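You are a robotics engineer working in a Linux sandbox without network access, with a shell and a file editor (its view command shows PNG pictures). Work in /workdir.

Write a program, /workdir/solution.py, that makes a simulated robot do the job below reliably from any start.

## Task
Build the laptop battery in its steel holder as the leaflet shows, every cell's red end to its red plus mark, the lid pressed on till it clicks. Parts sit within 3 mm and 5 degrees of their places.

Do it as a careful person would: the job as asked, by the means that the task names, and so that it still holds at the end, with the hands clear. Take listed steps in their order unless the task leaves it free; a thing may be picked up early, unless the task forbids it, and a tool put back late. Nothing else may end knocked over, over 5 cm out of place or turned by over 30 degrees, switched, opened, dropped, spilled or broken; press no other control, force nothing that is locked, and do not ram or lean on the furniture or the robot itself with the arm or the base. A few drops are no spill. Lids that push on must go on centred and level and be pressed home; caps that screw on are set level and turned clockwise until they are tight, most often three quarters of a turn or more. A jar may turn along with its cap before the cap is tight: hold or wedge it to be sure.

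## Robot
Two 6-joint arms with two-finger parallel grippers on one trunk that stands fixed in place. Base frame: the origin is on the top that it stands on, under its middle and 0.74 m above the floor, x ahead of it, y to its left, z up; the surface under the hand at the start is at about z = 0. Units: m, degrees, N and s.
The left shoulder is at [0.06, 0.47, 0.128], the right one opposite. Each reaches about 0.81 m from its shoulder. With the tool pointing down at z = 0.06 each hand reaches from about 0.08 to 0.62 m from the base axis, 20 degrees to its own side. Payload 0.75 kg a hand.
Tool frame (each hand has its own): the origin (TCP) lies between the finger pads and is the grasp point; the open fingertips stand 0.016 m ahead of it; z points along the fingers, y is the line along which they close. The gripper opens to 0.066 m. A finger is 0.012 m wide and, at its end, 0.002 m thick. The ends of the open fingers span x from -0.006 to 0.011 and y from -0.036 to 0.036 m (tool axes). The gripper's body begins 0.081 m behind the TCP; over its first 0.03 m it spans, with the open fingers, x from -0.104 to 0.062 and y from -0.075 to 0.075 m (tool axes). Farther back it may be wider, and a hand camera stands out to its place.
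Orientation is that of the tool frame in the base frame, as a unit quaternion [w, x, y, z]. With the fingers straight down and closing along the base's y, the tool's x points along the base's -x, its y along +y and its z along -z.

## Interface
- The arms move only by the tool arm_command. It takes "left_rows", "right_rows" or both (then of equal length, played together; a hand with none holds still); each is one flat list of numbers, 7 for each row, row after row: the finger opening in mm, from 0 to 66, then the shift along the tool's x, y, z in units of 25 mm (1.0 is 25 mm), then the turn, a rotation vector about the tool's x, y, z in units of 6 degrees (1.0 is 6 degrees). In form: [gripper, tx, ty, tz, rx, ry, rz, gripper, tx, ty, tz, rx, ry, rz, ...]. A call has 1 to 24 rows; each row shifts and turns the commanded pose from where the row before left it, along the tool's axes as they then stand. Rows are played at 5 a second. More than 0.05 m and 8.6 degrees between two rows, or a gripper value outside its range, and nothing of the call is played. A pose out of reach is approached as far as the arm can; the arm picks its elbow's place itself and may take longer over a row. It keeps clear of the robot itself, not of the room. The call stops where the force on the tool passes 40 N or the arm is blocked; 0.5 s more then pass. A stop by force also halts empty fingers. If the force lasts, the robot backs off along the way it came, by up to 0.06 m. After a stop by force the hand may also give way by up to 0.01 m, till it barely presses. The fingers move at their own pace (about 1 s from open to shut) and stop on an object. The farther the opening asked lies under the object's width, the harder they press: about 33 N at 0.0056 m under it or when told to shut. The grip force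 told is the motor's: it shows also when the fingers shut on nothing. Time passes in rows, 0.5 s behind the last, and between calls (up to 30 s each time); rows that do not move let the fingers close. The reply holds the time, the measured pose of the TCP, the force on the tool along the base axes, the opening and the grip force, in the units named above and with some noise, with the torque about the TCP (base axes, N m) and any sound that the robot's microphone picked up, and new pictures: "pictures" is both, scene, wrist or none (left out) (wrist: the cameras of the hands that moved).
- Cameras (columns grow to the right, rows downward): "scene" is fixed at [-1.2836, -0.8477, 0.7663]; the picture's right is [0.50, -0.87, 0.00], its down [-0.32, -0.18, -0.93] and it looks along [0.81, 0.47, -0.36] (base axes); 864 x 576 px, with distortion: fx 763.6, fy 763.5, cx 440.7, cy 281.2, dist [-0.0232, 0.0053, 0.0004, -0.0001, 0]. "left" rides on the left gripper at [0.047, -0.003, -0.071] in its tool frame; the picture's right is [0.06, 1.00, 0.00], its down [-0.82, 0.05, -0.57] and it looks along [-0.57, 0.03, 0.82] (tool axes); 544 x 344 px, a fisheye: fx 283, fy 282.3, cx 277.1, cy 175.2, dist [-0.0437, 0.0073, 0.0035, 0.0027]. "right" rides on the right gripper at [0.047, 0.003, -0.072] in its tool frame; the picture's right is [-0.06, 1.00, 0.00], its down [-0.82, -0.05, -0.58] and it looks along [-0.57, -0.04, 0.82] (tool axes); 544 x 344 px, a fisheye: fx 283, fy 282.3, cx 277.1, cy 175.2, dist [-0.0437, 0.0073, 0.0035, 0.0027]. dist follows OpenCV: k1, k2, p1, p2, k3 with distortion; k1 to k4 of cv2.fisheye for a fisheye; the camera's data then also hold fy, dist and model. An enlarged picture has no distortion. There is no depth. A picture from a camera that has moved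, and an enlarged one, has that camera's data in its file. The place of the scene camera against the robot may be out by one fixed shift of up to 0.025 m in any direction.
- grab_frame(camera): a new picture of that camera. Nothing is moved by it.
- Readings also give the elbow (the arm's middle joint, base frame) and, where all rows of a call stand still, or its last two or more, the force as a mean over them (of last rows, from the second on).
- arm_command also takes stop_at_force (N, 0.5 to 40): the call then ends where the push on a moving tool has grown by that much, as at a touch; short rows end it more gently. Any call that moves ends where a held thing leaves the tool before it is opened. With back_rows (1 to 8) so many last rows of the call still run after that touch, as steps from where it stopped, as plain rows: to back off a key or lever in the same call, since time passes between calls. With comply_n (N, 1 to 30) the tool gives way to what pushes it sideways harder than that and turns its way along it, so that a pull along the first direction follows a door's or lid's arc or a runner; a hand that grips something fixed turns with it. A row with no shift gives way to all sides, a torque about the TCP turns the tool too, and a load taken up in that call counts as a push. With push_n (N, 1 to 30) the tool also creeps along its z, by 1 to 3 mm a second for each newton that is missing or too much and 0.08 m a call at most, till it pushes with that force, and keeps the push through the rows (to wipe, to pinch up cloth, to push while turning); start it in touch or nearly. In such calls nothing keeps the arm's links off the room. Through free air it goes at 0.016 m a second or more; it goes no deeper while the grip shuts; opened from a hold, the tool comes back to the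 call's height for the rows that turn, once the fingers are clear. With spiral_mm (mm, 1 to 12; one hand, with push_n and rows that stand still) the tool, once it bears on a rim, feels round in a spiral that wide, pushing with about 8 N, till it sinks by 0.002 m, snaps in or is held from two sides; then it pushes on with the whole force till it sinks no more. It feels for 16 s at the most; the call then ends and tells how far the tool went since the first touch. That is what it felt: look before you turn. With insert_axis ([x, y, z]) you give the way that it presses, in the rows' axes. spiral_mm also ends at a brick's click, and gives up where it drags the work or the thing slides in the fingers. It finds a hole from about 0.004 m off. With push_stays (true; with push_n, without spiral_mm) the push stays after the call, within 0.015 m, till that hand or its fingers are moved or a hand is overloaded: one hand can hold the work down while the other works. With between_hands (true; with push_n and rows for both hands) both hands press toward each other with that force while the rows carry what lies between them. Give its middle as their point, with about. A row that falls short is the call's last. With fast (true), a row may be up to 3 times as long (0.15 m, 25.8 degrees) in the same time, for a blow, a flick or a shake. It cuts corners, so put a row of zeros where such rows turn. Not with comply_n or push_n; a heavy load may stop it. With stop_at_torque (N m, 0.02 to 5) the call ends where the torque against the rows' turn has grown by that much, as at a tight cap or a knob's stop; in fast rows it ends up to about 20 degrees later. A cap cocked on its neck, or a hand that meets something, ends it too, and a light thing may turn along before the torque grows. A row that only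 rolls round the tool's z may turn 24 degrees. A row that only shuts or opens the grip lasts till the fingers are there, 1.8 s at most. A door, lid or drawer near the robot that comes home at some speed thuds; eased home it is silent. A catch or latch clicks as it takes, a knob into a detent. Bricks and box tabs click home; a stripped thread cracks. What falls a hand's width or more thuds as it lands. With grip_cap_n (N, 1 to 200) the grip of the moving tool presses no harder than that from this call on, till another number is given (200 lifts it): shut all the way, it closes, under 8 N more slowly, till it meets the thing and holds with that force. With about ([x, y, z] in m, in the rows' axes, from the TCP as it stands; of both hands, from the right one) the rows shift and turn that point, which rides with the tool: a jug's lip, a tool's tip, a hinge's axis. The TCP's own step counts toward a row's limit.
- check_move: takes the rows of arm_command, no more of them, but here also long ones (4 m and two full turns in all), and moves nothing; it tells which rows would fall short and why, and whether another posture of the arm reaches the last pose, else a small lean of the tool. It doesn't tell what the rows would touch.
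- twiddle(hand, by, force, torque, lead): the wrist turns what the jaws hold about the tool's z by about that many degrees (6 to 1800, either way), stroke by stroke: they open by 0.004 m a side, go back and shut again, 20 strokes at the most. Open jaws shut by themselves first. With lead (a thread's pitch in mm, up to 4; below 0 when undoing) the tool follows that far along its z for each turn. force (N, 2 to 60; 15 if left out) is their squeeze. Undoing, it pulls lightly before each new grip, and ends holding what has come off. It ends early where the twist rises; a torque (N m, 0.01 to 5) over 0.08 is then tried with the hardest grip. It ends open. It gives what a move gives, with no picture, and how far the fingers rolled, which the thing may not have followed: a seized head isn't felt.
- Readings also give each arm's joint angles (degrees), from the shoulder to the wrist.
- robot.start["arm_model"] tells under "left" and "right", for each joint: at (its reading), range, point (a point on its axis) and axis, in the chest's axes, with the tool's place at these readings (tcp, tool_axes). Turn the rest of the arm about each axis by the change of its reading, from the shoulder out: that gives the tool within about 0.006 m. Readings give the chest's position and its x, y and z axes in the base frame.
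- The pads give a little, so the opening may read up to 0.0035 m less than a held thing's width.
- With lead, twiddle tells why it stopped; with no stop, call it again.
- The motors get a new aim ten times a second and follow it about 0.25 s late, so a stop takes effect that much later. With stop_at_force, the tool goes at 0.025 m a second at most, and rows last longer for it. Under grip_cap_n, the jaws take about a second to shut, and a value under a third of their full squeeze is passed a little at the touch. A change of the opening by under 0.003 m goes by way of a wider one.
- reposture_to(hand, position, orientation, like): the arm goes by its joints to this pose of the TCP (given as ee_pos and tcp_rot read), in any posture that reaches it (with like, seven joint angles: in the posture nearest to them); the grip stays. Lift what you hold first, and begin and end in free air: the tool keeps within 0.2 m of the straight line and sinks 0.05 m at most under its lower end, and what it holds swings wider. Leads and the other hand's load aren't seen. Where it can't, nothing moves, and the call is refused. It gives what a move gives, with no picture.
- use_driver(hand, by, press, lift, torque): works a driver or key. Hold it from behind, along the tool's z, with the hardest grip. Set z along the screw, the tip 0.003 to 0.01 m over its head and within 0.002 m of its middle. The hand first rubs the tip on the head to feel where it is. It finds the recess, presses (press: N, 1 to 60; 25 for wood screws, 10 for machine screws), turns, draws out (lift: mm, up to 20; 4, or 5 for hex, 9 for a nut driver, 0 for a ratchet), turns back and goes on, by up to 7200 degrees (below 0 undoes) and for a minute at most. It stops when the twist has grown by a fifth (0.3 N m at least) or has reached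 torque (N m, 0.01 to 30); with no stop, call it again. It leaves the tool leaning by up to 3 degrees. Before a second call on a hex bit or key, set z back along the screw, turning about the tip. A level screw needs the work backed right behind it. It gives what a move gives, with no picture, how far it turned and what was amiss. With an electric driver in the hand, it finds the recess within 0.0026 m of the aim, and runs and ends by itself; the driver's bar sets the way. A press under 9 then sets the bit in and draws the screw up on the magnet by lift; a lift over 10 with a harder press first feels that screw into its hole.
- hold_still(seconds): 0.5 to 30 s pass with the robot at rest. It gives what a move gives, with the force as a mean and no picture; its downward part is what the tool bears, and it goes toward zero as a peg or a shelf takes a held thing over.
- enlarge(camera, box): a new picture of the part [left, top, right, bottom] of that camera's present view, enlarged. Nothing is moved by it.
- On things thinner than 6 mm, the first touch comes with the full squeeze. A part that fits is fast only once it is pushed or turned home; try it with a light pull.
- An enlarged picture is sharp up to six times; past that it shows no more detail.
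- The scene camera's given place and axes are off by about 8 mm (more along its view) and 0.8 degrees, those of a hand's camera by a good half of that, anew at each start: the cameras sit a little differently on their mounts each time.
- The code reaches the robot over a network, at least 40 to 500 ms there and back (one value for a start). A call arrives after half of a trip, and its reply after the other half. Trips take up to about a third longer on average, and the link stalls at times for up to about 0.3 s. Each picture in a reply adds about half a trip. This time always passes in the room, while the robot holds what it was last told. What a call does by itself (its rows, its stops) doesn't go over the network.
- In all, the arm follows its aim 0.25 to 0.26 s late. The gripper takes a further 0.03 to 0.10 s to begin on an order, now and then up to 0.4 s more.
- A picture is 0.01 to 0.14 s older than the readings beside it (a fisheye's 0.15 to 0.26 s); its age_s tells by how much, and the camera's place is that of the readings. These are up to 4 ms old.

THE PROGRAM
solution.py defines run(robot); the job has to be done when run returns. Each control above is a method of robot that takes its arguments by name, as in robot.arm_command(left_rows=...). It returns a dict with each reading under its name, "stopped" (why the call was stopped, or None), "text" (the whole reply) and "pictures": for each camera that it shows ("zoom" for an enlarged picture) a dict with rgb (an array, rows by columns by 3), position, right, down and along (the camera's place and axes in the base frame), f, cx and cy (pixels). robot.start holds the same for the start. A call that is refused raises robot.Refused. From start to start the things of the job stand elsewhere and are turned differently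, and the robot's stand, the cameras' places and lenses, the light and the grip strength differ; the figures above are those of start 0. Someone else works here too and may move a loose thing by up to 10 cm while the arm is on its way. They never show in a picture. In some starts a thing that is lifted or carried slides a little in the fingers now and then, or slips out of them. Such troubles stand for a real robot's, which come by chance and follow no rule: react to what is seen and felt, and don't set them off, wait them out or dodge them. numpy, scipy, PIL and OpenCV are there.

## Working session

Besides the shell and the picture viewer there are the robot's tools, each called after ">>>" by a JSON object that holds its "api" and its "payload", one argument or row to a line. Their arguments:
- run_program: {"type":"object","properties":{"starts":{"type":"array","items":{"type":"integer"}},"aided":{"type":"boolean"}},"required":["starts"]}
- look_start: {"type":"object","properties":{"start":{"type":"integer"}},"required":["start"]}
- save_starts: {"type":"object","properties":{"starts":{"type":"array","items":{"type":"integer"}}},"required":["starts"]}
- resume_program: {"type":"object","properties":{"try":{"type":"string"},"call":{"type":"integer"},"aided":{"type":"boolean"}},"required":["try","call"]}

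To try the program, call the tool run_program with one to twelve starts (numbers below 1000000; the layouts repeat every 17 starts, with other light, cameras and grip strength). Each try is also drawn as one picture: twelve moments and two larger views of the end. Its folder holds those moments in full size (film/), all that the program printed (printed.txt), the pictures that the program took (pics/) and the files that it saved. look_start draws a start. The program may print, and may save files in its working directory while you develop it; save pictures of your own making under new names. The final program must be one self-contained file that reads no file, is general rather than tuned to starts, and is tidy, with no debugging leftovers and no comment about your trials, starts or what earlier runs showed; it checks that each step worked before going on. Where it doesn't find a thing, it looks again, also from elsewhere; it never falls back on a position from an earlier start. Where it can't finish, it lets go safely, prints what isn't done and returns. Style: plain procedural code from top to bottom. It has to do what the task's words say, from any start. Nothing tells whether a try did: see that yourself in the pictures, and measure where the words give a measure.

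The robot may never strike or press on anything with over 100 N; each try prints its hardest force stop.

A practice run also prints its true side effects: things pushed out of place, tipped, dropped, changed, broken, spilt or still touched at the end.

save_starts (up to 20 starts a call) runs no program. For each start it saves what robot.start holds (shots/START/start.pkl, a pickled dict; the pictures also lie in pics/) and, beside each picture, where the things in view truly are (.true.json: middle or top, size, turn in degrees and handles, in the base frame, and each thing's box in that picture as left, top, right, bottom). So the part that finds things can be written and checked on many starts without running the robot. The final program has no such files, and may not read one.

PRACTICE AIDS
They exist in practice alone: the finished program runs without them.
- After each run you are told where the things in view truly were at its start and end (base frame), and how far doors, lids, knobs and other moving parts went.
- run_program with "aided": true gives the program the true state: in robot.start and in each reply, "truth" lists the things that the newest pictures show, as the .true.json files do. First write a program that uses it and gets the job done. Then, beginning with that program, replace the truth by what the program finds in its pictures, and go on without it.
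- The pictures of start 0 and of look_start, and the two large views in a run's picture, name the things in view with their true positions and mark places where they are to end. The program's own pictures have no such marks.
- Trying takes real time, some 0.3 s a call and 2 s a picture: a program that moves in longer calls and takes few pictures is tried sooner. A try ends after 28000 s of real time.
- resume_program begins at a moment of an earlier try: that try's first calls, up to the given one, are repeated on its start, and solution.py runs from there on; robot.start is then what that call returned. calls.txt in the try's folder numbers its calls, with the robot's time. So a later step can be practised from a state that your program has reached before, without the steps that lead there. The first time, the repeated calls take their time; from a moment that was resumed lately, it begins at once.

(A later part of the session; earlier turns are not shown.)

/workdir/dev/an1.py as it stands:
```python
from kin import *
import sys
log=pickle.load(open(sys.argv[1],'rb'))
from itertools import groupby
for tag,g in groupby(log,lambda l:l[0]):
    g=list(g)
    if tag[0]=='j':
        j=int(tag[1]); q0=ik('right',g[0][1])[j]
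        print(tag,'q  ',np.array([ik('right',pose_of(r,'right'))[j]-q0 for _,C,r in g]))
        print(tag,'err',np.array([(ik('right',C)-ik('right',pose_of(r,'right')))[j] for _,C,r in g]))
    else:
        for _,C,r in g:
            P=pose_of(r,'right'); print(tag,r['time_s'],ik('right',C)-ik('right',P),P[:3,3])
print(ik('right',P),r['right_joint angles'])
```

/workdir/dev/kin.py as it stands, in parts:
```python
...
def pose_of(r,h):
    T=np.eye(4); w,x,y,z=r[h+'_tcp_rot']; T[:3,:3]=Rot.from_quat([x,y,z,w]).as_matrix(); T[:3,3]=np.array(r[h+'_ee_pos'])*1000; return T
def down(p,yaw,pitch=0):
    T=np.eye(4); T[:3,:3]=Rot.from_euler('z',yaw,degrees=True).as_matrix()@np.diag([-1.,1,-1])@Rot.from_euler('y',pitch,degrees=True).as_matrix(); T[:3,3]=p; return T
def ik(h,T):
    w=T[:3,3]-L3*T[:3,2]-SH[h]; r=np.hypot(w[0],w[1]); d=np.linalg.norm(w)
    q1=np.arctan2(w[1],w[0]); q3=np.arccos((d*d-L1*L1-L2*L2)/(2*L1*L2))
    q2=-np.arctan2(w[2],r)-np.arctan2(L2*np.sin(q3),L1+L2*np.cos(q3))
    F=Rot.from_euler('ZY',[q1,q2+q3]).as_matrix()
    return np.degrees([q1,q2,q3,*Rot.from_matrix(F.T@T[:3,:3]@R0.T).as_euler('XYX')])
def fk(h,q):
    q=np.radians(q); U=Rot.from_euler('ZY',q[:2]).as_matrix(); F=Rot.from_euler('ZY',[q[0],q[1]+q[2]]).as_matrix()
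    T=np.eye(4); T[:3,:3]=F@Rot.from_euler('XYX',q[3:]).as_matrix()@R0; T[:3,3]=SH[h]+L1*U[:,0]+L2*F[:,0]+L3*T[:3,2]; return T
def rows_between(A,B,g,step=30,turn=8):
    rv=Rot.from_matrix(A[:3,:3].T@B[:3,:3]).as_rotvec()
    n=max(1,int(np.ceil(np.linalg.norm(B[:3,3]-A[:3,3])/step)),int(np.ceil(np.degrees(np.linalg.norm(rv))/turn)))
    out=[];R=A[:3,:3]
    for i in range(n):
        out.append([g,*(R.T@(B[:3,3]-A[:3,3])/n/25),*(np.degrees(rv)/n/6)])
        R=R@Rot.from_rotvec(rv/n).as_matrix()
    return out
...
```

```bash
cd /workdir; sed -i "s/tag\[0\]/tag[:1]/" dev/an1.py; python3 dev/an1.py runs/006_start3/log.pkl;  python3 dev/an1.py runs/006_start5/log.pkl | grep err
```

```text
 2.2 [-0.17 -0.08  0.29  0.65 -0.45 -0.46] [ 250.8 -301.3  201.2]
 5.1 [ 0.27 -0.03 -1.18  0.88 -0.03 -0.35] [153.7 -27.2  74. ]
same 5.9 [ 0.25 -0.16 -0.97  0.88 -0.11 -0.37] [153.7 -26.5  74. ]
same 6.8 [ 0.25 -0.17 -0.94  0.88 -0.14 -0.37] [153.7 -26.4  74.1]
same 7.6 [ 0.22 -0.14 -0.98  0.94 -0.03 -0.42] [153.7 -26.2  74.1]
same 8.4 [ 0.22 -0.16 -0.94  0.94 -0.05 -0.43] [153.7 -26.1  74.2]
wait 10.1 [ 0.2  -0.18 -0.92  0.94 -0.05 -0.44] [153.6 -26.   74.1]
wait 11.7 [ 0.2  -0.21 -0.86  0.94 -0.08 -0.44] [153.6 -25.8  74.2]
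wait 15.3 [ 0.22 -0.27 -0.75  0.84 -0.06 -0.38] [153.6 -25.2  74.2]
wait 25.9 [ 0.2  -0.37 -0.57  0.84 -0.14 -0.41] [153.5 -24.6  74.3]
wait 36.5 [ 0.18 -0.43 -0.51  0.84 -0.14 -0.27] [153.4 -24.3  74.1]
same 37.4 [ 0.17 -0.45 -0.48  0.84 -0.15 -0.27] [153.4 -24.2  74.1]
same 38.3 [ 0.16 -0.45 -0.48  0.84 -0.15 -0.28] [153.3 -24.2  74.1]
same 39.1 [ 0.16 -0.45 -0.48  0.84 -0.15 -0.28] [153.3 -24.2  74.1]
same 39.9 [ 0.16 -0.45 -0.48  0.84 -0.15 -0.28] [153.3 -24.2  74.1]
j0 q   [-0.31 -0.2   0.04  0.16  0.42  0.65  0.74  0.75  0.92  0.93  0.9   0.92  0.9   0.93  0.84  0.58  0.47  0.39 -0.1  -0.05 -0.08 -0.14 -0.14 -0.11]
j0 err [ 0.31  0.35  0.26  0.29  0.18  0.1   0.16  0.3   0.28  0.12 -0.   -0.17 -0.3  -0.48 -0.54 -0.43 -0.47 -0.54 -0.2  -0.4  -0.52 -0.31 -0.16 -0.04]
wait 65.5 [-0.07 -0.6  -0.35  1.34 -0.04 -0.52] [153.3 -23.2  73.5]
j1 q   [0.45 0.49 0.69 0.6  0.91 0.97 1.28 1.35 1.68 1.64 1.66 1.64 1.61 1.69 1.59 1.61 1.63 1.46 1.25 1.2  0.97 0.96 0.94 0.92]
j1 err [-0.45 -0.34 -0.39 -0.15 -0.31 -0.22 -0.38 -0.3  -0.48 -0.59 -0.76 -0.89 -1.01 -1.24 -1.29 -1.46 -1.63 -1.61 -1.55 -1.65 -1.57 -1.41 -1.24 -1.07]
wait 91.2 [-0.01 -0.99 -0.29  0.97 -0.02 -0.42] [152.6 -23.1  70.7]
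j2 q   [0.16 0.18 0.18 0.24 0.24 0.33 0.98 0.93 0.83 0.96 0.98 0.97 1.   0.94 0.62 0.51 0.59 0.49 0.3  0.32 0.34 0.27 0.38 0.23]
j2 err [-0.16 -0.06  0.06  0.12  0.24  0.27 -0.26 -0.09  0.13 -0.12 -0.26 -0.37 -0.52 -0.58 -0.38 -0.39 -0.59 -0.61 -0.54 -0.68 -0.82 -0.63 -0.62 -0.35]
wait 116.7 [-0.02 -0.91 -0.39  1.18 -0.14 -0.42] [153.  -24.   70.9]
j3 q   [-1.48 -0.84 -0.09 -0.02  0.31  0.51  1.12  1.66  2.2   1.73  1.46  1.12  0.75  0.52  0.01 -0.5  -0.74 -1.34 -1.61 -1.95 -2.39 -2.29 -2.12 -1.85]
j3 err [1.48 1.24 0.89 1.22 1.29 1.49 1.28 1.14 1.   1.07 0.94 0.88 0.85 0.68 0.79 0.9  0.74 0.94 0.81 0.75 0.79 1.09 1.32 1.45]
wait 143.1 [ 0.04 -0.78 -0.39  1.28  0.09 -0.23] [154.  -23.3  71.9]
j4 q   [-0.29  0.31  0.61  0.61  0.7   0.69  1.41  1.43  1.41  1.41  1.44  1.31  1.32  0.99  0.83  0.6   0.38  0.24  0.23  0.26 -0.4  -0.51 -0.44 -0.3 ]
j4 err [ 0.29 -0.11 -0.21 -0.01  0.1   0.31 -0.21 -0.03  0.19 -0.01 -0.24 -0.31 -0.52 -0.39 -0.43 -0.4  -0.38 -0.44 -0.63 -0.86 -0.4  -0.09  0.04  0.1 ]
wait 168.7 [ 0.   -0.81 -0.17  1.15  0.12 -0.22] [153.5 -21.9  72.7]
j5 q   [ 0.12  0.05  0.93  1.09  1.84  1.87  2.59  2.94  2.98  3.06  2.93  2.96  2.33  2.33  1.72  1.13  0.96  0.31  0.31 -0.13 -0.6  -0.67 -0.66 -0.35]
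j5 err [-0.12  0.35 -0.13  0.11 -0.24  0.13 -0.19 -0.14  0.22 -0.26 -0.53 -0.96 -0.73 -1.13 -0.92 -0.73 -0.96 -0.71 -1.11 -1.07 -1.   -0.53 -0.14 -0.05]
wait 194.3 [ 0.   -0.84 -0.23  1.18  0.05 -0.07] [153.5 -22.5  72.2]
down 195.2 [ 0.   -0.71 -0.03  1.18 -0.27 -0.07] [153.5 -22.5  72.2]
down 196.0 [-0.07 -0.52  0.05  1.28 -0.2  -0.19] [153.4 -21.6  72.1]
down 196.8 [-0.02 -0.46  0.38  1.15 -0.36 -0.09] [153.6 -20.4  72.2]
down 197.6 [ 0.   -0.37  0.32  1.12 -0.23 -0.07] [153.7 -20.2  70.6]
down 198.5 [ 0.02 -0.3   0.27  1.12 -0.25 -0.05] [153.8 -20.5  68.9]
down 199.3 [-0.09 -0.23  0.21  1.29 -0.23 -0.24] [153.4 -20.6  67.2]
down 200.1 [-0.05 -0.18  0.04  1.3  -0.12 -0.2 ] [153.7 -21.1  64.8]
down 200.9 [-0.07 -0.22  0.19  1.3  -0.23 -0.22] [153.6 -20.7  63.2]
down 201.8 [-0.02 -0.21  0.14  1.13 -0.21 -0.12] [153.4 -20.9  61. ]
down 202.7 [ 0.01 -0.28  0.18  1.17 -0.35 -0.11] [153.7 -21.3  58.7]
down 203.5 [ 0.   -0.24  0.21  1.17 -0.41 -0.12] [153.6 -21.3  57.1]
down 204.3 [ 0.03 -0.22  0.02  1.14 -0.09 -0.02] [153.7 -21.2  54.4]
down 205.2 [-0.01 -0.26  0.1   1.14 -0.12 -0.05] [153.5 -20.9  52.4]
down 206.1 [ 0.01 -0.31  0.22  1.14 -0.19 -0.04] [153.7 -20.6  50.6]
[ 78.68 -52.68  76.45  -1.14  66.51 -11.27] [78.7, 26.1, 0.0, 87.6, -1.2, 66.6, -11.2]
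j0 err [ 0.18  0.31  0.3   0.34  0.28  0.31  0.32  0.4   0.22  0.1  -0.06 -0.17 -0.32 -0.46 -0.47 -0.4  -0.36 -0.41 -0.4  -0.39 -0.38 -0.25 -0.09  0.08]
j1 err [-0.71 -0.49 -0.47 -0.44 -0.51 -0.31 -0.43 -0.31 -0.48 -0.66 -0.73 -0.85 -1.03 -1.18 -1.35 -1.52 -1.68 -1.82 -1.73 -1.85 -1.92 -1.58 -1.38 -1.24]
j2 err [-0.12 -0.03 -0.11 -0.02  0.19  0.06  0.06 -0.14  0.   -0.15 -0.27 -0.27 -0.4  -0.51 -0.72 -0.78 -0.94 -0.99 -0.8  -0.78 -0.89 -0.71 -0.63 -0.51]
j3 err [1.31 1.1  1.47 1.56 1.25 1.65 1.34 1.44 1.4  1.   1.04 0.97 0.95 0.95 0.99 0.96 0.9  0.94 1.28 0.88 0.92 1.28 1.55 1.24]
j4 err [ 0.24  0.24  0.18  0.38  0.46  0.33  0.32  0.53  0.39  0.14 -0.08  0.1   0.09 -0.11 -0.24 -0.44  0.12 -0.09 -0.19 -0.18 -0.    0.2   0.19  0.18]
j5 err [-0.23  0.15  0.11 -0.39 -0.25  0.14 -0.16  0.22 -0.23 -0.6  -0.97 -0.56 -0.78 -1.04 -0.88 -1.34 -0.69 -1.14 -0.94 -0.59 -1.   -0.44 -0.29  0.16]
```

```bash
cd /workdir; cat dev/kin.py - > solution.py <<'E'
def run(robot):
    h='right'; log=[]
    r=robot.start; C=pose_of(r,h)
    def go(Bs,tag='',g=66,**k):
        nonlocal C,r
        rows=[]
        for B in Bs:
            rows+=rows_between(C,B,g); C=B
        for i in range(0,len(rows),24):
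            r=robot.arm_command(**{h+'_rows':[float(v) for w in rows[i:i+24] for v in w]},**k)
        log.append((tag,C,r))
    def sh(T,d):
        B=T.copy(); B[:3,3]+=d; return B
    go([down([250,-300,200],45)])
    go([down([150,-20,80],90)])
    for j,st in ((0,.04),(3,.08)):
        for s in [1]*22:
            q=ik(h,C); q[j]+=s*st; go([fk(h,q)],f'j{j}')
    # back to the middle of the band, then pulses
    q=ik(h,C); q[0]-=0.3; q[3]-=0.2; go([fk(h,q)],'mid')
    for j,amps in ((0,[.3,.3,.4,.4,.45,.45,.5,.5,-.4,-.4,-.5,-.5,-.6,-.6]),):
        for a in amps:
            q=ik(h,C); q[j]+=a; go([fk(h,q),C],f'pulse{j} {a}')
    # dither in the plane, decaying, about slowly shifted middles
    M=C.copy()
    for k in range(16):
        M=sh(M,[0.3 if k<8 else -0.3,0,0])
        go([sh(M,[(-1)**i*a,0,0]) for i,a in enumerate(np.linspace(5.5,1,14))]+[M],'dith')
    for k in range(16):
        M=sh(M,[0,0.3 if k<8 else -0.3,0]); q=ik(h,M)
        go([fk(h,q+(-1)**i*a*np.array([.4,.7,-.5,.3,.4,.5])) for i,a in enumerate(np.linspace(1.4,.4,14))]+[M],'dithq')
    pickle.dump(log,open('log.pkl','wb'))
E
```

```text
(no output)
```

>>> {"api": "run_program", "payload": {
  "starts": [3]
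}}

```text
start 3: the program ran to its end; ended at 174 s after 93 calls; force stops 0; side effects: none; picture: runs/007_start3/film.png
truly, at the start (base frame, m): steel battery holder middle [0.142, 0.008, 0.009], turned -76.0 degrees; lower battery shell middle [-0.023, -0.226, 0.006], turned -91.0 degrees; contact plate middle [0.217, -0.163, 0.014], turned -91.0 degrees; contact plate middle [0.217, -0.203, 0.014], turned -91.0 degrees; protection board middle [0.218, -0.291, 0.013], turned -91.0 degrees; lithium cell middle [0.085, 0.324, 0.014], turned -7.0 degrees; lithium cell middle [0.079, 0.274, 0.014], turned 173.0 degrees; lithium cell middle [0.074, 0.224, 0.014], turned -7.0 degrees; lithium cell middle [0.185, 0.312, 0.014], turned -7.0 degrees; lithium cell middle [0.179, 0.262, 0.014], turned -7.0 degrees; lithium cell middle [0.173, 0.213, 0.014], turned 173.0 degrees; battery lid middle [0.106, -0.284, 0.007], turned -96.0 degrees; slotted parts rack middle [0.216, -0.251, 0.007], turned -91.0 degrees; cell rack middle [0.129, 0.268, 0.004], turned -97.0 degrees; leaflet middle [0.387, -0.05, 0.133], turned -85.0 degrees
truly, at the end (base frame, m): steel battery holder middle [0.142, 0.008, 0.009], turned -76.0 degrees; lower battery shell middle [-0.023, -0.226, 0.006], turned -91.0 degrees; contact plate middle [0.217, -0.163, 0.014], turned -91.0 degrees; contact plate middle [0.217, -0.203, 0.014], turned -91.0 degrees; protection board middle [0.218, -0.291, 0.013], turned -91.0 degrees; lithium cell middle [0.085, 0.324, 0.014], turned -7.0 degrees; lithium cell middle [0.079, 0.274, 0.014], turned 173.0 degrees; lithium cell middle [0.074, 0.224, 0.014], turned -7.0 degrees; lithium cell middle [0.185, 0.312, 0.014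], turned -7.0 degrees; lithium cell middle [0.179, 0.262, 0.014], turned -7.0 degrees; lithium cell middle [0.173, 0.213, 0.014], turned 173.0 degrees; battery lid middle [0.106, -0.284, 0.007], turned -96.0 degrees; leaflet middle [0.387, -0.05, 0.133], turned -85.0 degrees; slotted parts rack middle [0.216, -0.251, 0.007], turned -91.0 degrees; cell rack middle [0.129, 0.268, 0.004], turned -97.0 degrees
```

```bash
cd /workdir; python3 dev/an1.py runs/007_start3/log.pkl
```

```text
 2.3 [-0.1   0.02  0.23  0.54 -0.44 -0.23] [ 250.5 -301.5  201.3]
 5.1 [ 0.14  0.26 -1.69  1.01  0.38 -0.85] [152.9 -28.1  73.8]
j0 q   [-0.21 -0.17 -0.17 -0.11 -0.14 -0.14 -0.01  0.03  0.05  0.16  0.16  0.16  0.17  0.34  0.34  0.34  0.35  0.36  0.36  0.43  0.48  0.57]
j0 err [0.21 0.21 0.25 0.23 0.3  0.34 0.25 0.25 0.27 0.2  0.24 0.28 0.31 0.18 0.22 0.26 0.29 0.32 0.36 0.33 0.32 0.27]
j3 q   [-1.18 -1.18 -1.08 -0.91 -0.91 -0.91 -0.91 -0.81 -0.81 -0.81 -0.61 -0.61 -0.61 -0.1  -0.1  -0.1  -0.1  -0.17  0.    0.    0.17  0.17]
j3 err [1.18 1.26 1.24 1.15 1.23 1.31 1.39 1.37 1.45 1.53 1.41 1.49 1.57 1.14 1.22 1.3  1.38 1.53 1.44 1.52 1.43 1.51]
mid 42.5 [-0.28 -0.72  0.01  1.28 -0.49 -0.44] [141.9 -20.8  74.3]
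pulse0 0.3 43.5 [-0.28 -0.74  0.04  1.28 -0.5  -0.44] [141.9 -20.7  74.3]
pulse0 0.3 44.6 [-0.27 -0.75  0.03  1.28 -0.49 -0.43] [142.  -20.7  74.2]
pulse0 0.4 45.6 [-0.28 -0.76  0.06  1.28 -0.5  -0.45] [141.9 -20.6  74.2]
pulse0 0.4 46.6 [-0.29 -0.78  0.1   1.28 -0.53 -0.45] [141.9 -20.5  74.3]
pulse0 0.45 47.7 [-0.28 -0.8   0.12  1.28 -0.52 -0.44] [142.  -20.4  74.2]
pulse0 0.45 48.7 [-0.28 -0.8   0.12  1.28 -0.52 -0.44] [142.  -20.4  74.2]
pulse0 0.5 49.8 [-0.28 -0.8   0.12  1.28 -0.52 -0.44] [142.  -20.4  74.2]
pulse0 0.5 50.8 [-0.28 -0.82  0.15  1.28 -0.54 -0.44] [142.  -20.3  74.2]
pulse0 -0.4 51.8 [-0.26 -0.83  0.17  1.17 -0.48 -0.55] [141.9 -20.   74.2]
pulse0 -0.4 52.9 [-0.15 -0.91  0.3   1.11 -0.62 -0.5 ] [142.5 -20.   74.2]
pulse0 -0.5 53.9 [-0.09 -0.91  0.3   1.11 -0.62 -0.44] [143.  -20.1  74.2]
pulse0 -0.5 54.9 [-0.1  -0.86  0.21  1.08 -0.43 -0.44] [142.9 -19.8  74.2]
pulse0 -0.6 56.0 [-0.11 -0.85  0.2   1.18 -0.49 -0.4 ] [143.1 -20.1  74.2]
pulse0 -0.6 57.0 [-0.07 -0.88  0.25  1.18 -0.51 -0.53] [143.4 -20.   74.2]
dith 60.6 [-0.13 -1.14  0.52  1.24 -0.42 -0.61] [143.7 -18.5  73.4]
dith 64.3 [-0.2  -1.15  0.51  1.24 -0.4  -0.67] [143.5 -18.4  73.3]
dith 67.9 [-0.19 -1.12  0.41  1.21 -0.18 -0.49] [143.8 -18.1  73.1]
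dith 71.5 [-0.17 -1.1   0.39  1.25 -0.33 -0.48] [144.3 -18.8  73.1]
dith 75.2 [-0.17 -1.07  0.31  1.25 -0.29 -0.49] [144.5 -19.   73. ]
dith 78.8 [-0.2  -1.1   0.35  1.25 -0.29 -0.52] [144.6 -18.8  72.9]
dith 82.4 [-0.25 -1.08  0.28  1.25 -0.24 -0.56] [144.5 -18.9  72.7]
dith 86.1 [-0.21 -1.06  0.18  1.25 -0.16 -0.68] [145.1 -19.2  72.4]
dith 89.7 [-0.15 -1.04  0.08  1.25 -0.09 -0.46] [145.2 -19.5  72.1]
dith 93.3 [-0.12 -1.14  0.25  1.25 -0.15 -0.6 ] [145.2 -19.   72.1]
dith 97.0 [-0.1  -1.17  0.28  1.25 -0.15 -0.58] [145.1 -18.9  72. ]
dith 100.6 [-0.05 -1.18  0.25  1.25 -0.12 -0.53] [145.2 -19.   71.8]
dith 104.2 [-0.06 -1.18  0.24  1.25 -0.1  -0.54] [144.8 -19.   71.7]
dith 107.8 [-0.06 -1.18  0.24  1.25 -0.1  -0.54] [144.5 -19.   71.7]
dith 111.5 [-0.02 -1.16  0.16  1.22  0.11 -0.32] [144.5 -18.7  71.5]
dith 115.3 [-0.08 -1.17  0.18  1.24 -0.05 -0.56] [143.7 -19.1  71.5]
dithq 118.9 [-0.2  -1.32  0.08  1.2  -0.48 -0.82] [142.2 -20.7  69.9]
dithq 122.7 [-0.14 -1.24 -0.01  1.07  0.18 -0.39] [142.7 -18.6  70. ]
dithq 126.3 [-0.15 -1.39  0.09  1.1   0.06 -0.57] [142.7 -18.3  69.3]
dithq 129.9 [-0.11 -1.42  0.04  1.    0.21 -0.5 ] [142.7 -17.8  68.8]
dithq 133.6 [-0.12 -1.41  0.09  1.1   0.09 -0.54] [142.9 -17.7  69.1]
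dithq 137.2 [-0.14 -1.39  0.06  1.14  0.35 -0.58] [143.  -16.6  69.1]
dithq 140.8 [-0.11 -1.45  0.07  1.07 -0.11 -0.52] [142.7 -17.9  68.7]
dithq 144.5 [-0.09 -1.4  -0.15  1.1  -0.1  -0.35] [142.8 -18.7  68. ]
dithq 148.1 [-0.05 -1.43  0.16  1.04 -0.06 -0.37] [143.2 -17.3  69.3]
dithq 151.8 [-0.06 -1.46 -0.04  1.1  -0.15 -0.32] [143.1 -19.   68.1]
dithq 155.4 [-0.09 -1.48  0.02  1.1  -0.18 -0.51] [142.9 -19.1  68.2]
dithq 159.1 [-0.11 -1.55  0.13  1.27 -0.2  -0.58] [143.4 -19.   68.2]
dithq 162.7 [ 0.05 -1.63  0.01  1.01  0.03 -0.26] [143.8 -19.3  67. ]
dithq 166.3 [ 0.06 -1.53 -0.24  1.01  0.18 -0.17] [143.7 -20.3  66.6]
dithq 170.0 [ 0.11 -1.64 -0.21  0.91 -0.09 -0.09] [143.6 -21.5  65.9]
dithq 173.6 [ 0.06 -1.69 -0.08  0.94  0.09 -0.46] [143.6 -20.5  66.1]
[ 79.21 -53.28  74.26   0.62  70.7  -10.85] [79.2, 25.5, 0.0, 85.5, 0.6, 70.6, -10.9]
```

```bash
cd /workdir; df -h . | tail -1; free -g | head -2; cat > dev/rec.py <<'E'

# ---- development only ----
import pickle as _pickle
class _Rec:
    def __init__(s,robot):
        s._r=robot; s.start=robot.start; s.Refused=robot.Refused; s._f=open('log.pkl','wb'); s._put(('start',{},robot.start))
    def _put(s,x):
        _pickle.dump(x,s._f); s._f.flush()
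    def note(s,tag,**k): s._put(('note',k,tag))
    def __getattr__(s,n):
        f=getattr(s._r,n)
        def call(**k):
            try: r=f(**k)
            except s.Refused as e:
                s._put((n,k,'refused: '+str(e))); raise
            s._put((n,k,r)); return r
        return call
_run=run
def run(robot):
    _run(_Rec(robot))
E
cat dev/kin.py - dev/rec.py > solution.py <<'E'
def run(robot):
    r=robot.start; C={h:pose_of(r,h) for h in ('left','right')}; seen={}
    def upd(z):
        names={}
        for t in z.get('truth',[]): names.setdefault(t['name'],[]).append(t)
        for n,v in names.items():
            if len(v)>=len(seen.get(n,[])): seen[n]=v
    upd(r)
    def go(h,B,g=66,**k):
        nonlocal r
        rows=rows_between(C[h],B,g)+[[g,0,0,0,0,0,0]]*3
        for i in range(0,len(rows),24):
            r=robot.arm_command(**{h+'_rows':[float(v) for w in rows[i:i+24] for v in w]},**k)
            if r['stopped']: print(r['stopped'])
        C[h]=B
    def shots(h,tag,boxes=()):
        robot.note(tag,hand=h)
        upd(robot.grab_frame(camera=h))
        for b in boxes: robot.enlarge(camera=h,box=b)
    S={'left':1,'right':-1}
    for h in ('left','right'):
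        go(h,down([200,S[h]*330,230],0)); go(h,down([160,S[h]*300,200],-90*S[h],0))
    def rel(name,d,i=0):
        t=seen[name][i]; p=np.array(t['centre'])*1000; p[2]=0
        return p+Rot.from_euler('z',t['yaw'],degrees=True).apply(d), t['yaw']
    def nat(h,yaw):
        n=-90*S[h]; return n+((yaw-n+90)%180-90)
    for h in ('left','right'):
        n=-90*S[h]
        go(h,down([130,S[h]*290,240],n,20)); shots(h,'survey')
        go(h,down([130,S[h]*230,240],n,20)); shots(h,'survey')
        go(h,down([150,S[h]*30,220],n,20)); shots(h,'holder')
        p,yaw=rel('steel battery holder',[0,0,0]); y=nat(h,yaw); u=np.array([np.cos(np.radians(y)),np.sin(np.radians(y)),0])
        go(h,down(p-90*u+[0,0,150],y)); shots(h,'holder')
        go(h,down(p-90*u+[0,0,70],y)); shots(h,'holder',[[150,0,400,250]])
        go(h,down(p+[0,0,60],y)); shots(h,'holder',[[150,60,400,310]])
        go(h,down(p+[0,0,60],y),20); shots(h,'holder',[[210,90,340,220]])
        go(h,down(p+[30,0,80],y-n)); shots(h,'holder')
        go(h,down(p+[0,0,120],y))
        if seen['lower battery shell'][0]['centre'][1]*S[h]>0:
            go(h,down([150,S[h]*200,140],n))
            for name in ('lower battery shell','battery lid','slotted parts rack'):
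                p,yaw=rel(name,[0,0,0]); y=nat(h,yaw); u=np.array([np.cos(np.radians(y)),np.sin(np.radians(y)),0])
                go(h,down(p-10*u+[0,0,130],y,20)); shots(h,name)
                go(h,down(p+[0,0,60],y)); shots(h,name,[[150,0,400,250]])
            p,yaw=rel('slotted parts rack',[-68,0,0]); y=nat(h,yaw)-n
            go(h,down(p+[0,0,65],y),20); shots(h,'plate',[[170,0,380,210]])
        else:
            p,yaw=rel('cell rack',[0,0,0]); y=nat(h,yaw)-n
            go(h,down(p+[0,0,130],y)); shots(h,'cells')
            p,yaw=rel('lithium cell',[0,0,0],1)
            go(h,down(p+[0,0,60],y),34); shots(h,'cell',[[150,0,400,250]])
        go(h,down([160,S[h]*300,200],n,0))
E
```

```text
/dev/vda        252G  1.5G   80G   2% /
               total        used        free      shared  buff/cache   available
Mem:               3           0           3           0           0           3
```

>>> {"api": "run_program", "payload": {
  "starts": [0,1,2,7,9,10],
  "aided": true
}}

```text
start 0: the program ran to its end; ended at 89 s after 70 calls; force stops 0; side effects: none; picture: runs/008_start0/film.png
truly, at the start (base frame, m): steel battery holder middle [0.151, 0.02, 0.009], turned -74.0 degrees; lower battery shell middle [-0.009, -0.273, 0.006], turned -90.0 degrees; contact plate middle [0.189, -0.157, 0.014], turned -95.0 degrees; contact plate middle [0.186, -0.197, 0.014], turned -95.0 degrees; protection board middle [0.181, -0.285, 0.013], turned -95.0 degrees; lithium cell middle [0.052, 0.328, 0.014], turned -8.0 degrees; lithium cell middle [0.045, 0.279, 0.014], turned 172.0 degrees; lithium cell middle [0.039, 0.229, 0.014], turned -8.0 degrees; lithium cell middle [0.151, 0.315, 0.014], turned -8.0 degrees; lithium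 cell middle [0.144, 0.265, 0.014], turned -8.0 degrees; lithium cell middle [0.138, 0.216, 0.014], turned 172.0 degrees; battery lid middle [0.076, -0.241, 0.007], turned -86.0 degrees; slotted parts rack middle [0.182, -0.245, 0.007], turned -95.0 degrees; leaflet middle [0.415, -0.091, 0.133], turned -102.0 degrees; cell rack middle [0.095, 0.272, 0.004], turned -98.0 degrees
truly, at the end (base frame, m): steel battery holder middle [0.151, 0.02, 0.009], turned -74.0 degrees; lower battery shell middle [-0.009, -0.273, 0.006], turned -90.0 degrees; contact plate middle [0.189, -0.157, 0.014], turned -95.0 degrees; contact plate middle [0.186, -0.197, 0.014], turned -95.0 degrees; protection board middle [0.181, -0.285, 0.013], turned -95.0 degrees; lithium cell middle [0.052, 0.328, 0.014], turned -8.0 degrees; lithium cell middle [0.045, 0.279, 0.014], turned 172.0 degrees; lithium cell middle [0.039, 0.229, 0.014], turned -8.0 degrees; lithium cell middle [0.151, 0.315, 0.014], turned -8.0 degrees; lithium cell middle [0.144, 0.265, 0.014], turned -8.0 degrees; lithium cell middle [0.138, 0.216, 0.014], turned 172.0 degrees; battery lid middle [0.076, -0.241, 0.007], turned -86.0 degrees; slotted parts rack middle [0.182, -0.245, 0.007], turned -95.0 degrees; cell rack middle [0.095, 0.272, 0.004], turned -98.0 degrees; leaflet middle [0.415, -0.091, 0.133], turned -102.0 degrees

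start 1: the program ran to its end; ended at 89 s after 70 calls; force stops 0; side effects: none; picture: runs/008_start1/film.png
truly, at the start (base frame, m): steel battery holder middle [0.178, -0.045, 0.009], turned 78.0 degrees; lower battery shell middle [0.251, 0.23, 0.006], turned 87.0 degrees; contact plate middle [0.004, 0.109, 0.014], turned 98.0 degrees; contact plate middle [-0.002, 0.149, 0.014], turned 98.0 degrees; protection board middle [-0.017, 0.235, 0.013], turned 98.0 degrees; lithium cell middle [0.199, -0.37, 0.014], turned 164.0 degrees; lithium cell middle [0.212, -0.322, 0.014], turned -16.0 degrees; lithium cell middle [0.226, -0.274, 0.014], turned 164.0 degrees; lithium cell middle [0.103, -0.343, 0.014], turned 164.0 degrees; lithium cell middle [0.116, -0.295, 0.014], turned 164.0 degrees; lithium cell middle [0.13, -0.247, 0.014], turned -16.0 degrees; battery lid middle [0.165, 0.234, 0.007], turned 90.0 degrees; cell rack middle [0.164, -0.309, 0.004], turned 74.0 degrees; slotted parts rack middle [-0.009, 0.196, 0.007], turned 98.0 degrees
truly, at the end (base frame, m): steel battery holder middle [0.178, -0.045, 0.009], turned 78.0 degrees; lower battery shell middle [0.251, 0.23, 0.006], turned 87.0 degrees; contact plate middle [0.004, 0.109, 0.014], turned 98.0 degrees; contact plate middle [-0.002, 0.149, 0.014], turned 98.0 degrees; protection board middle [-0.017, 0.235, 0.013], turned 98.0 degrees; lithium cell middle [0.199, -0.37, 0.014], turned 164.0 degrees; lithium cell middle [0.212, -0.322, 0.014], turned -16.0 degrees; lithium cell middle [0.226, -0.274, 0.014], turned 164.0 degrees; lithium cell middle [0.103, -0.343, 0.014], turned 164.0 degrees; lithium cell middle [0.116, -0.295, 0.014], turned 164.0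 degrees; lithium cell middle [0.13, -0.247, 0.014], turned -16.0 degrees; battery lid middle [0.165, 0.234, 0.007], turned 90.0 degrees; cell rack middle [0.164, -0.309, 0.004], turned 74.0 degrees; slotted parts rack middle [-0.009, 0.196, 0.007], turned 98.0 degrees; leaflet middle [-0.183, -0.052, 0.133], turned 86.0 degrees

start 2: the program ran to its end; ended at 101 s after 70 calls; force stops 0; side effects: none; picture: runs/008_start2/film.png
truly, at the start (base frame, m): steel battery holder middle [0.138, 0.007, 0.009], turned -99.0 degrees; lower battery shell middle [-0.004, -0.28, 0.006], turned -93.0 degrees; contact plate middle [0.185, -0.191, 0.014], turned -88.0 degrees; contact plate middle [0.187, -0.231, 0.014], turned -88.0 degrees; protection board middle [0.193, -0.319, 0.013], turned -88.0 degrees; lithium cell middle [0.091, 0.339, 0.014], turned -6.0 degrees; lithium cell middle [0.085, 0.289, 0.014], turned 174.0 degrees; lithium cell middle [0.08, 0.239, 0.014], turned -6.0 degrees; lithium cell middle [0.19, 0.328, 0.014], turned -6.0 degrees; lithium cell middle [0.185, 0.278, 0.014], turned -6.0 degrees; lithium cell middle [0.179, 0.228, 0.014], turned 174.0 degrees; battery lid middle [0.084, -0.275, 0.007], turned -89.0 degrees; leaflet middle [0.355, -0.067, 0.133], turned -87.0 degrees; slotted parts rack middle [0.189, -0.279, 0.007], turned -88.0 degrees; cell rack middle [0.135, 0.284, 0.004], turned -96.0 degrees
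truly, at the end (base frame, m): steel battery holder middle [0.138, 0.007, 0.009], turned -99.0 degrees; lower battery shell middle [-0.004, -0.28, 0.006], turned -93.0 degrees; contact plate middle [0.185, -0.191, 0.014], turned -88.0 degrees; contact plate middle [0.187, -0.231, 0.014], turned -88.0 degrees; protection board middle [0.193, -0.319, 0.013], turned -88.0 degrees; lithium cell middle [0.091, 0.339, 0.014], turned -6.0 degrees; lithium cell middle [0.085, 0.289, 0.014], turned 174.0 degrees; lithium cell middle [0.08, 0.239, 0.014], turned -6.0 degrees; lithium cell middle [0.19, 0.328, 0.014], turned -6.0 degrees; lithium cell middle [0.185, 0.278, 0.014], turned -6.0 degrees; lithium cell middle [0.179, 0.228, 0.014], turned 174.0 degrees; battery lid middle [0.084, -0.275, 0.007], turned -89.0 degrees; cell rack middle [0.135, 0.284, 0.004], turned -96.0 degrees; slotted parts rack middle [0.189, -0.279, 0.007], turned -88.0 degrees; leaflet middle [0.355, -0.067, 0.133], turned -87.0 degrees

start 7: the program ran to its end; ended at 122 s after 70 calls; force stops 0; side effects: none; picture: runs/008_start7/film.png
truly, at the start (base frame, m): steel battery holder middle [0.147, 0.021, 0.009], turned -71.0 degrees; lower battery shell middle [0.0, -0.171, 0.006], turned -92.0 degrees; contact plate middle [0.209, -0.161, 0.014], turned -85.0 degrees; contact plate middle [0.212, -0.201, 0.014], turned -85.0 degrees; protection board middle [0.222, -0.288, 0.013], turned -85.0 degrees; lithium cell middle [0.115, 0.313, 0.014], turned 5.0 degrees; lithium cell middle [0.119, 0.263, 0.014], turned -175.0 degrees; lithium cell middle [0.123, 0.214, 0.014], turned 5.0 degrees; lithium cell middle [0.215, 0.322, 0.014], turned 5.0 degrees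; lithium cell middle [0.219, 0.272, 0.014], turned 5.0 degrees; lithium cell middle [0.223, 0.222, 0.014], turned -175.0 degrees; battery lid middle [0.125, -0.26, 0.007], turned -90.0 degrees; leaflet middle [0.411, -0.115, 0.133], turned -78.0 degrees; slotted parts rack middle [0.216, -0.249, 0.007], turned -85.0 degrees; cell rack middle [0.169, 0.268, 0.004], turned -85.0 degrees
truly, at the end (base frame, m): steel battery holder middle [0.147, 0.021, 0.009], turned -71.0 degrees; lower battery shell middle [0.0, -0.171, 0.006], turned -92.0 degrees; contact plate middle [0.209, -0.161, 0.014], turned -85.0 degrees; contact plate middle [0.212, -0.201, 0.014], turned -85.0 degrees; protection board middle [0.222, -0.288, 0.013], turned -85.0 degrees; lithium cell middle [0.115, 0.313, 0.014], turned 5.0 degrees; lithium cell middle [0.119, 0.263, 0.014], turned -175.0 degrees; lithium cell middle [0.123, 0.214, 0.014], turned 5.0 degrees; lithium cell middle [0.215, 0.322, 0.014], turned 5.0 degrees; lithium cell middle [0.219, 0.272, 0.014], turned 5.0 degrees; lithium cell middle [0.223, 0.222, 0.014], turned -175.0 degrees; battery lid middle [0.125, -0.26, 0.007], turned -90.0 degrees; cell rack middle [0.169, 0.268, 0.004], turned -85.0 degrees; slotted parts rack middle [0.216, -0.249, 0.007], turned -85.0 degrees; leaflet middle [0.411, -0.115, 0.133], turned -78.0 degrees

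start 9: the program ran to its end; ended at 113 s after 70 calls; force stops 0; side effects: none; picture: runs/008_start9/film.png
truly, at the start (base frame, m): steel battery holder middle [0.165, -0.052, 0.009], turned 113.0 degrees; lower battery shell middle [0.25, 0.254, 0.006], turned 90.0 degrees; contact plate middle [0.004, 0.128, 0.014], turned 98.0 degrees; contact plate middle [-0.001, 0.168, 0.014], turned 98.0 degrees; protection board middle [-0.015, 0.255, 0.013], turned 98.0 degrees; lithium cell middle [0.179, -0.374, 0.014], turned 166.0 degrees; lithium cell middle [0.191, -0.325, 0.014], turned -14.0 degrees; lithium cell middle [0.203, -0.277, 0.014], turned 166.0 degrees; lithium cell middle [0.082, -0.35, 0.014], turned 166.0 degrees; lithium cell middle [0.094, -0.301, 0.014], turned 166.0 degrees; lithium cell middle [0.106, -0.253, 0.014], turned -14.0 degrees; battery lid middle [0.1, 0.246, 0.007], turned 83.0 degrees; cell rack middle [0.142, -0.313, 0.004], turned 76.0 degrees
truly, at the end (base frame, m): steel battery holder middle [0.165, -0.052, 0.009], turned 113.0 degrees; lower battery shell middle [0.293, 0.342, 0.006], turned 89.0 degrees; contact plate middle [0.004, 0.128, 0.014], turned 98.0 degrees; contact plate middle [-0.001, 0.168, 0.014], turned 98.0 degrees; protection board middle [-0.015, 0.255, 0.013], turned 98.0 degrees; lithium cell middle [0.179, -0.374, 0.014], turned 166.0 degrees; lithium cell middle [0.191, -0.325, 0.014], turned -14.0 degrees; lithium cell middle [0.203, -0.277, 0.014], turned 166.0 degrees; lithium cell middle [0.082, -0.35, 0.014], turned 166.0 degrees; lithium cell middle [0.094, -0.301, 0.014], turned 166.0 degrees; lithium cell middle [0.106, -0.253, 0.014], turned -14.0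 degrees; battery lid middle [0.1, 0.246, 0.007], turned 83.0 degrees; cell rack middle [0.142, -0.313, 0.004], turned 76.0 degrees; slotted parts rack middle [-0.007, 0.215, 0.007], turned 98.0 degrees; leaflet middle [-0.175, -0.047, 0.133], turned 89.0 degrees

start 10: the program ran to its end; ended at 94 s after 70 calls; force stops 0; side effects: none; picture: runs/008_start10/film.png
truly, at the start (base frame, m): steel battery holder middle [0.157, 0.023, 0.009], turned -81.0 degrees; lower battery shell middle [-0.008, -0.247, 0.006], turned -101.0 degrees; contact plate middle [0.296, -0.18, 0.014], turned -89.0 degrees; contact plate middle [0.296, -0.22, 0.014], turned -89.0 degrees; protection board middle [0.3, -0.308, 0.013], turned -89.0 degrees; lithium cell middle [0.056, 0.313, 0.014], turned -2.0 degrees; lithium cell middle [0.054, 0.263, 0.014], turned 178.0 degrees; lithium cell middle [0.052, 0.213, 0.014], turned -2.0 degrees; lithium cell middle [0.156, 0.31, 0.014], turned -2.0 degrees; lithium cell middle [0.154, 0.26, 0.014], turned -2.0 degrees; lithium cell middle [0.152, 0.21, 0.014], turned 178.0 degrees; battery lid middle [0.162, -0.28, 0.007], turned -108.0 degrees; leaflet middle [0.398, 0.121, 0.133], turned -100.0 degrees; slotted parts rack middle [0.297, -0.268, 0.007], turned -89.0 degrees; cell rack middle [0.104, 0.262, 0.004], turned -92.0 degrees
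truly, at the end (base frame, m): steel battery holder middle [0.157, 0.023, 0.009], turned -81.0 degrees; lower battery shell middle [-0.008, -0.247, 0.006], turned -101.0 degrees; contact plate middle [0.296, -0.18, 0.014], turned -89.0 degrees; contact plate middle [0.296, -0.22, 0.014], turned -89.0 degrees; protection board middle [0.3, -0.308, 0.013], turned -89.0 degrees; lithium cell middle [0.056, 0.313, 0.014], turned -2.0 degrees; lithium cell middle [0.054, 0.263, 0.014], turned 178.0 degrees; lithium cell middle [0.052, 0.213, 0.014], turned -2.0 degrees; lithium cell middle [0.156, 0.31, 0.014], turned -2.0 degrees; lithium cell middle [0.154, 0.26, 0.014], turned -2.0 degrees; lithium cell middle [0.152, 0.21, 0.014], turned 178.0 degrees; battery lid middle [0.162, -0.28, 0.007], turned -108.0 degrees; cell rack middle [0.104, 0.262, 0.004], turned -92.0 degrees; slotted parts rack middle [0.297, -0.268, 0.007], turned -89.0 degrees; leaflet middle [0.398, 0.121, 0.133], turned -100.0 degrees
```

```bash
cd /workdir; cat > dev/logs.py <<'E'
import pickle, numpy as np, cv2
def load(run):
    out=[]
    with open(f'/workdir/runs/{run}/log.pkl','rb') as f:
        while True:
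            try: out.append(pickle.load(f))
            except (EOFError,pickle.UnpicklingError): return out
def views(run):
    V=[];last=None;seen={}
    for n,k,r in load(run):
        if n=='note': V.append(dict(tag=r,**k,reading=last,pics=[])); continue
        if isinstance(r,str): continue
        if 'time_s' in r: last=r
        names={}
        for t in r.get('truth',[]): names.setdefault(t['name'],[]).append(t)
        for m,v in names.items():
            if len(v)>=len(seen.get(m,[])): seen[m]=v
        if n in('grab_frame','enlarge') and V: V[-1]['pics']+=list(r['pictures'].values()); V[-1]['truth']=dict(seen)
    return V
def sheet(ims,cols,out,scale=1):
    h=max(i.shape[0] for i in ims); w=max(i.shape[1] for i in ims)
    rows=[]
    for k in range(0,len(ims),cols):
        g=ims[k:k+cols]; hh=max(i.shape[0] for i in g); W=np.zeros((hh,w*cols,3),np.uint8)
        for j,i in enumerate(g): W[:i.shape[0],j*w:j*w+i.shape[1]]=i
        rows.append(W)
    W=np.vstack(rows)
    if scale!=1: W=cv2.resize(W,None,fx=scale,fy=scale,interpolation=cv2.INTER_AREA if scale<1 else cv2.INTER_CUBIC)
    cv2.imwrite('/workdir/pics/'+out,W[...,::-1])
E
cd dev; python3 -c "
from logs import *
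ims=[]
for s in (0,1,2,7,9,10):
    V=views(f'008_start{s}')
    for h in ('left','right'):
        v=[v for v in V if v['hand']==h]
        ims+=[v[0]['pics'][0]['rgb']]+([v[2]['pics'][0]['rgb']] if h=='right' else [])
sheet(ims,3,'m1.png')
"
```

```text
(no output)
```

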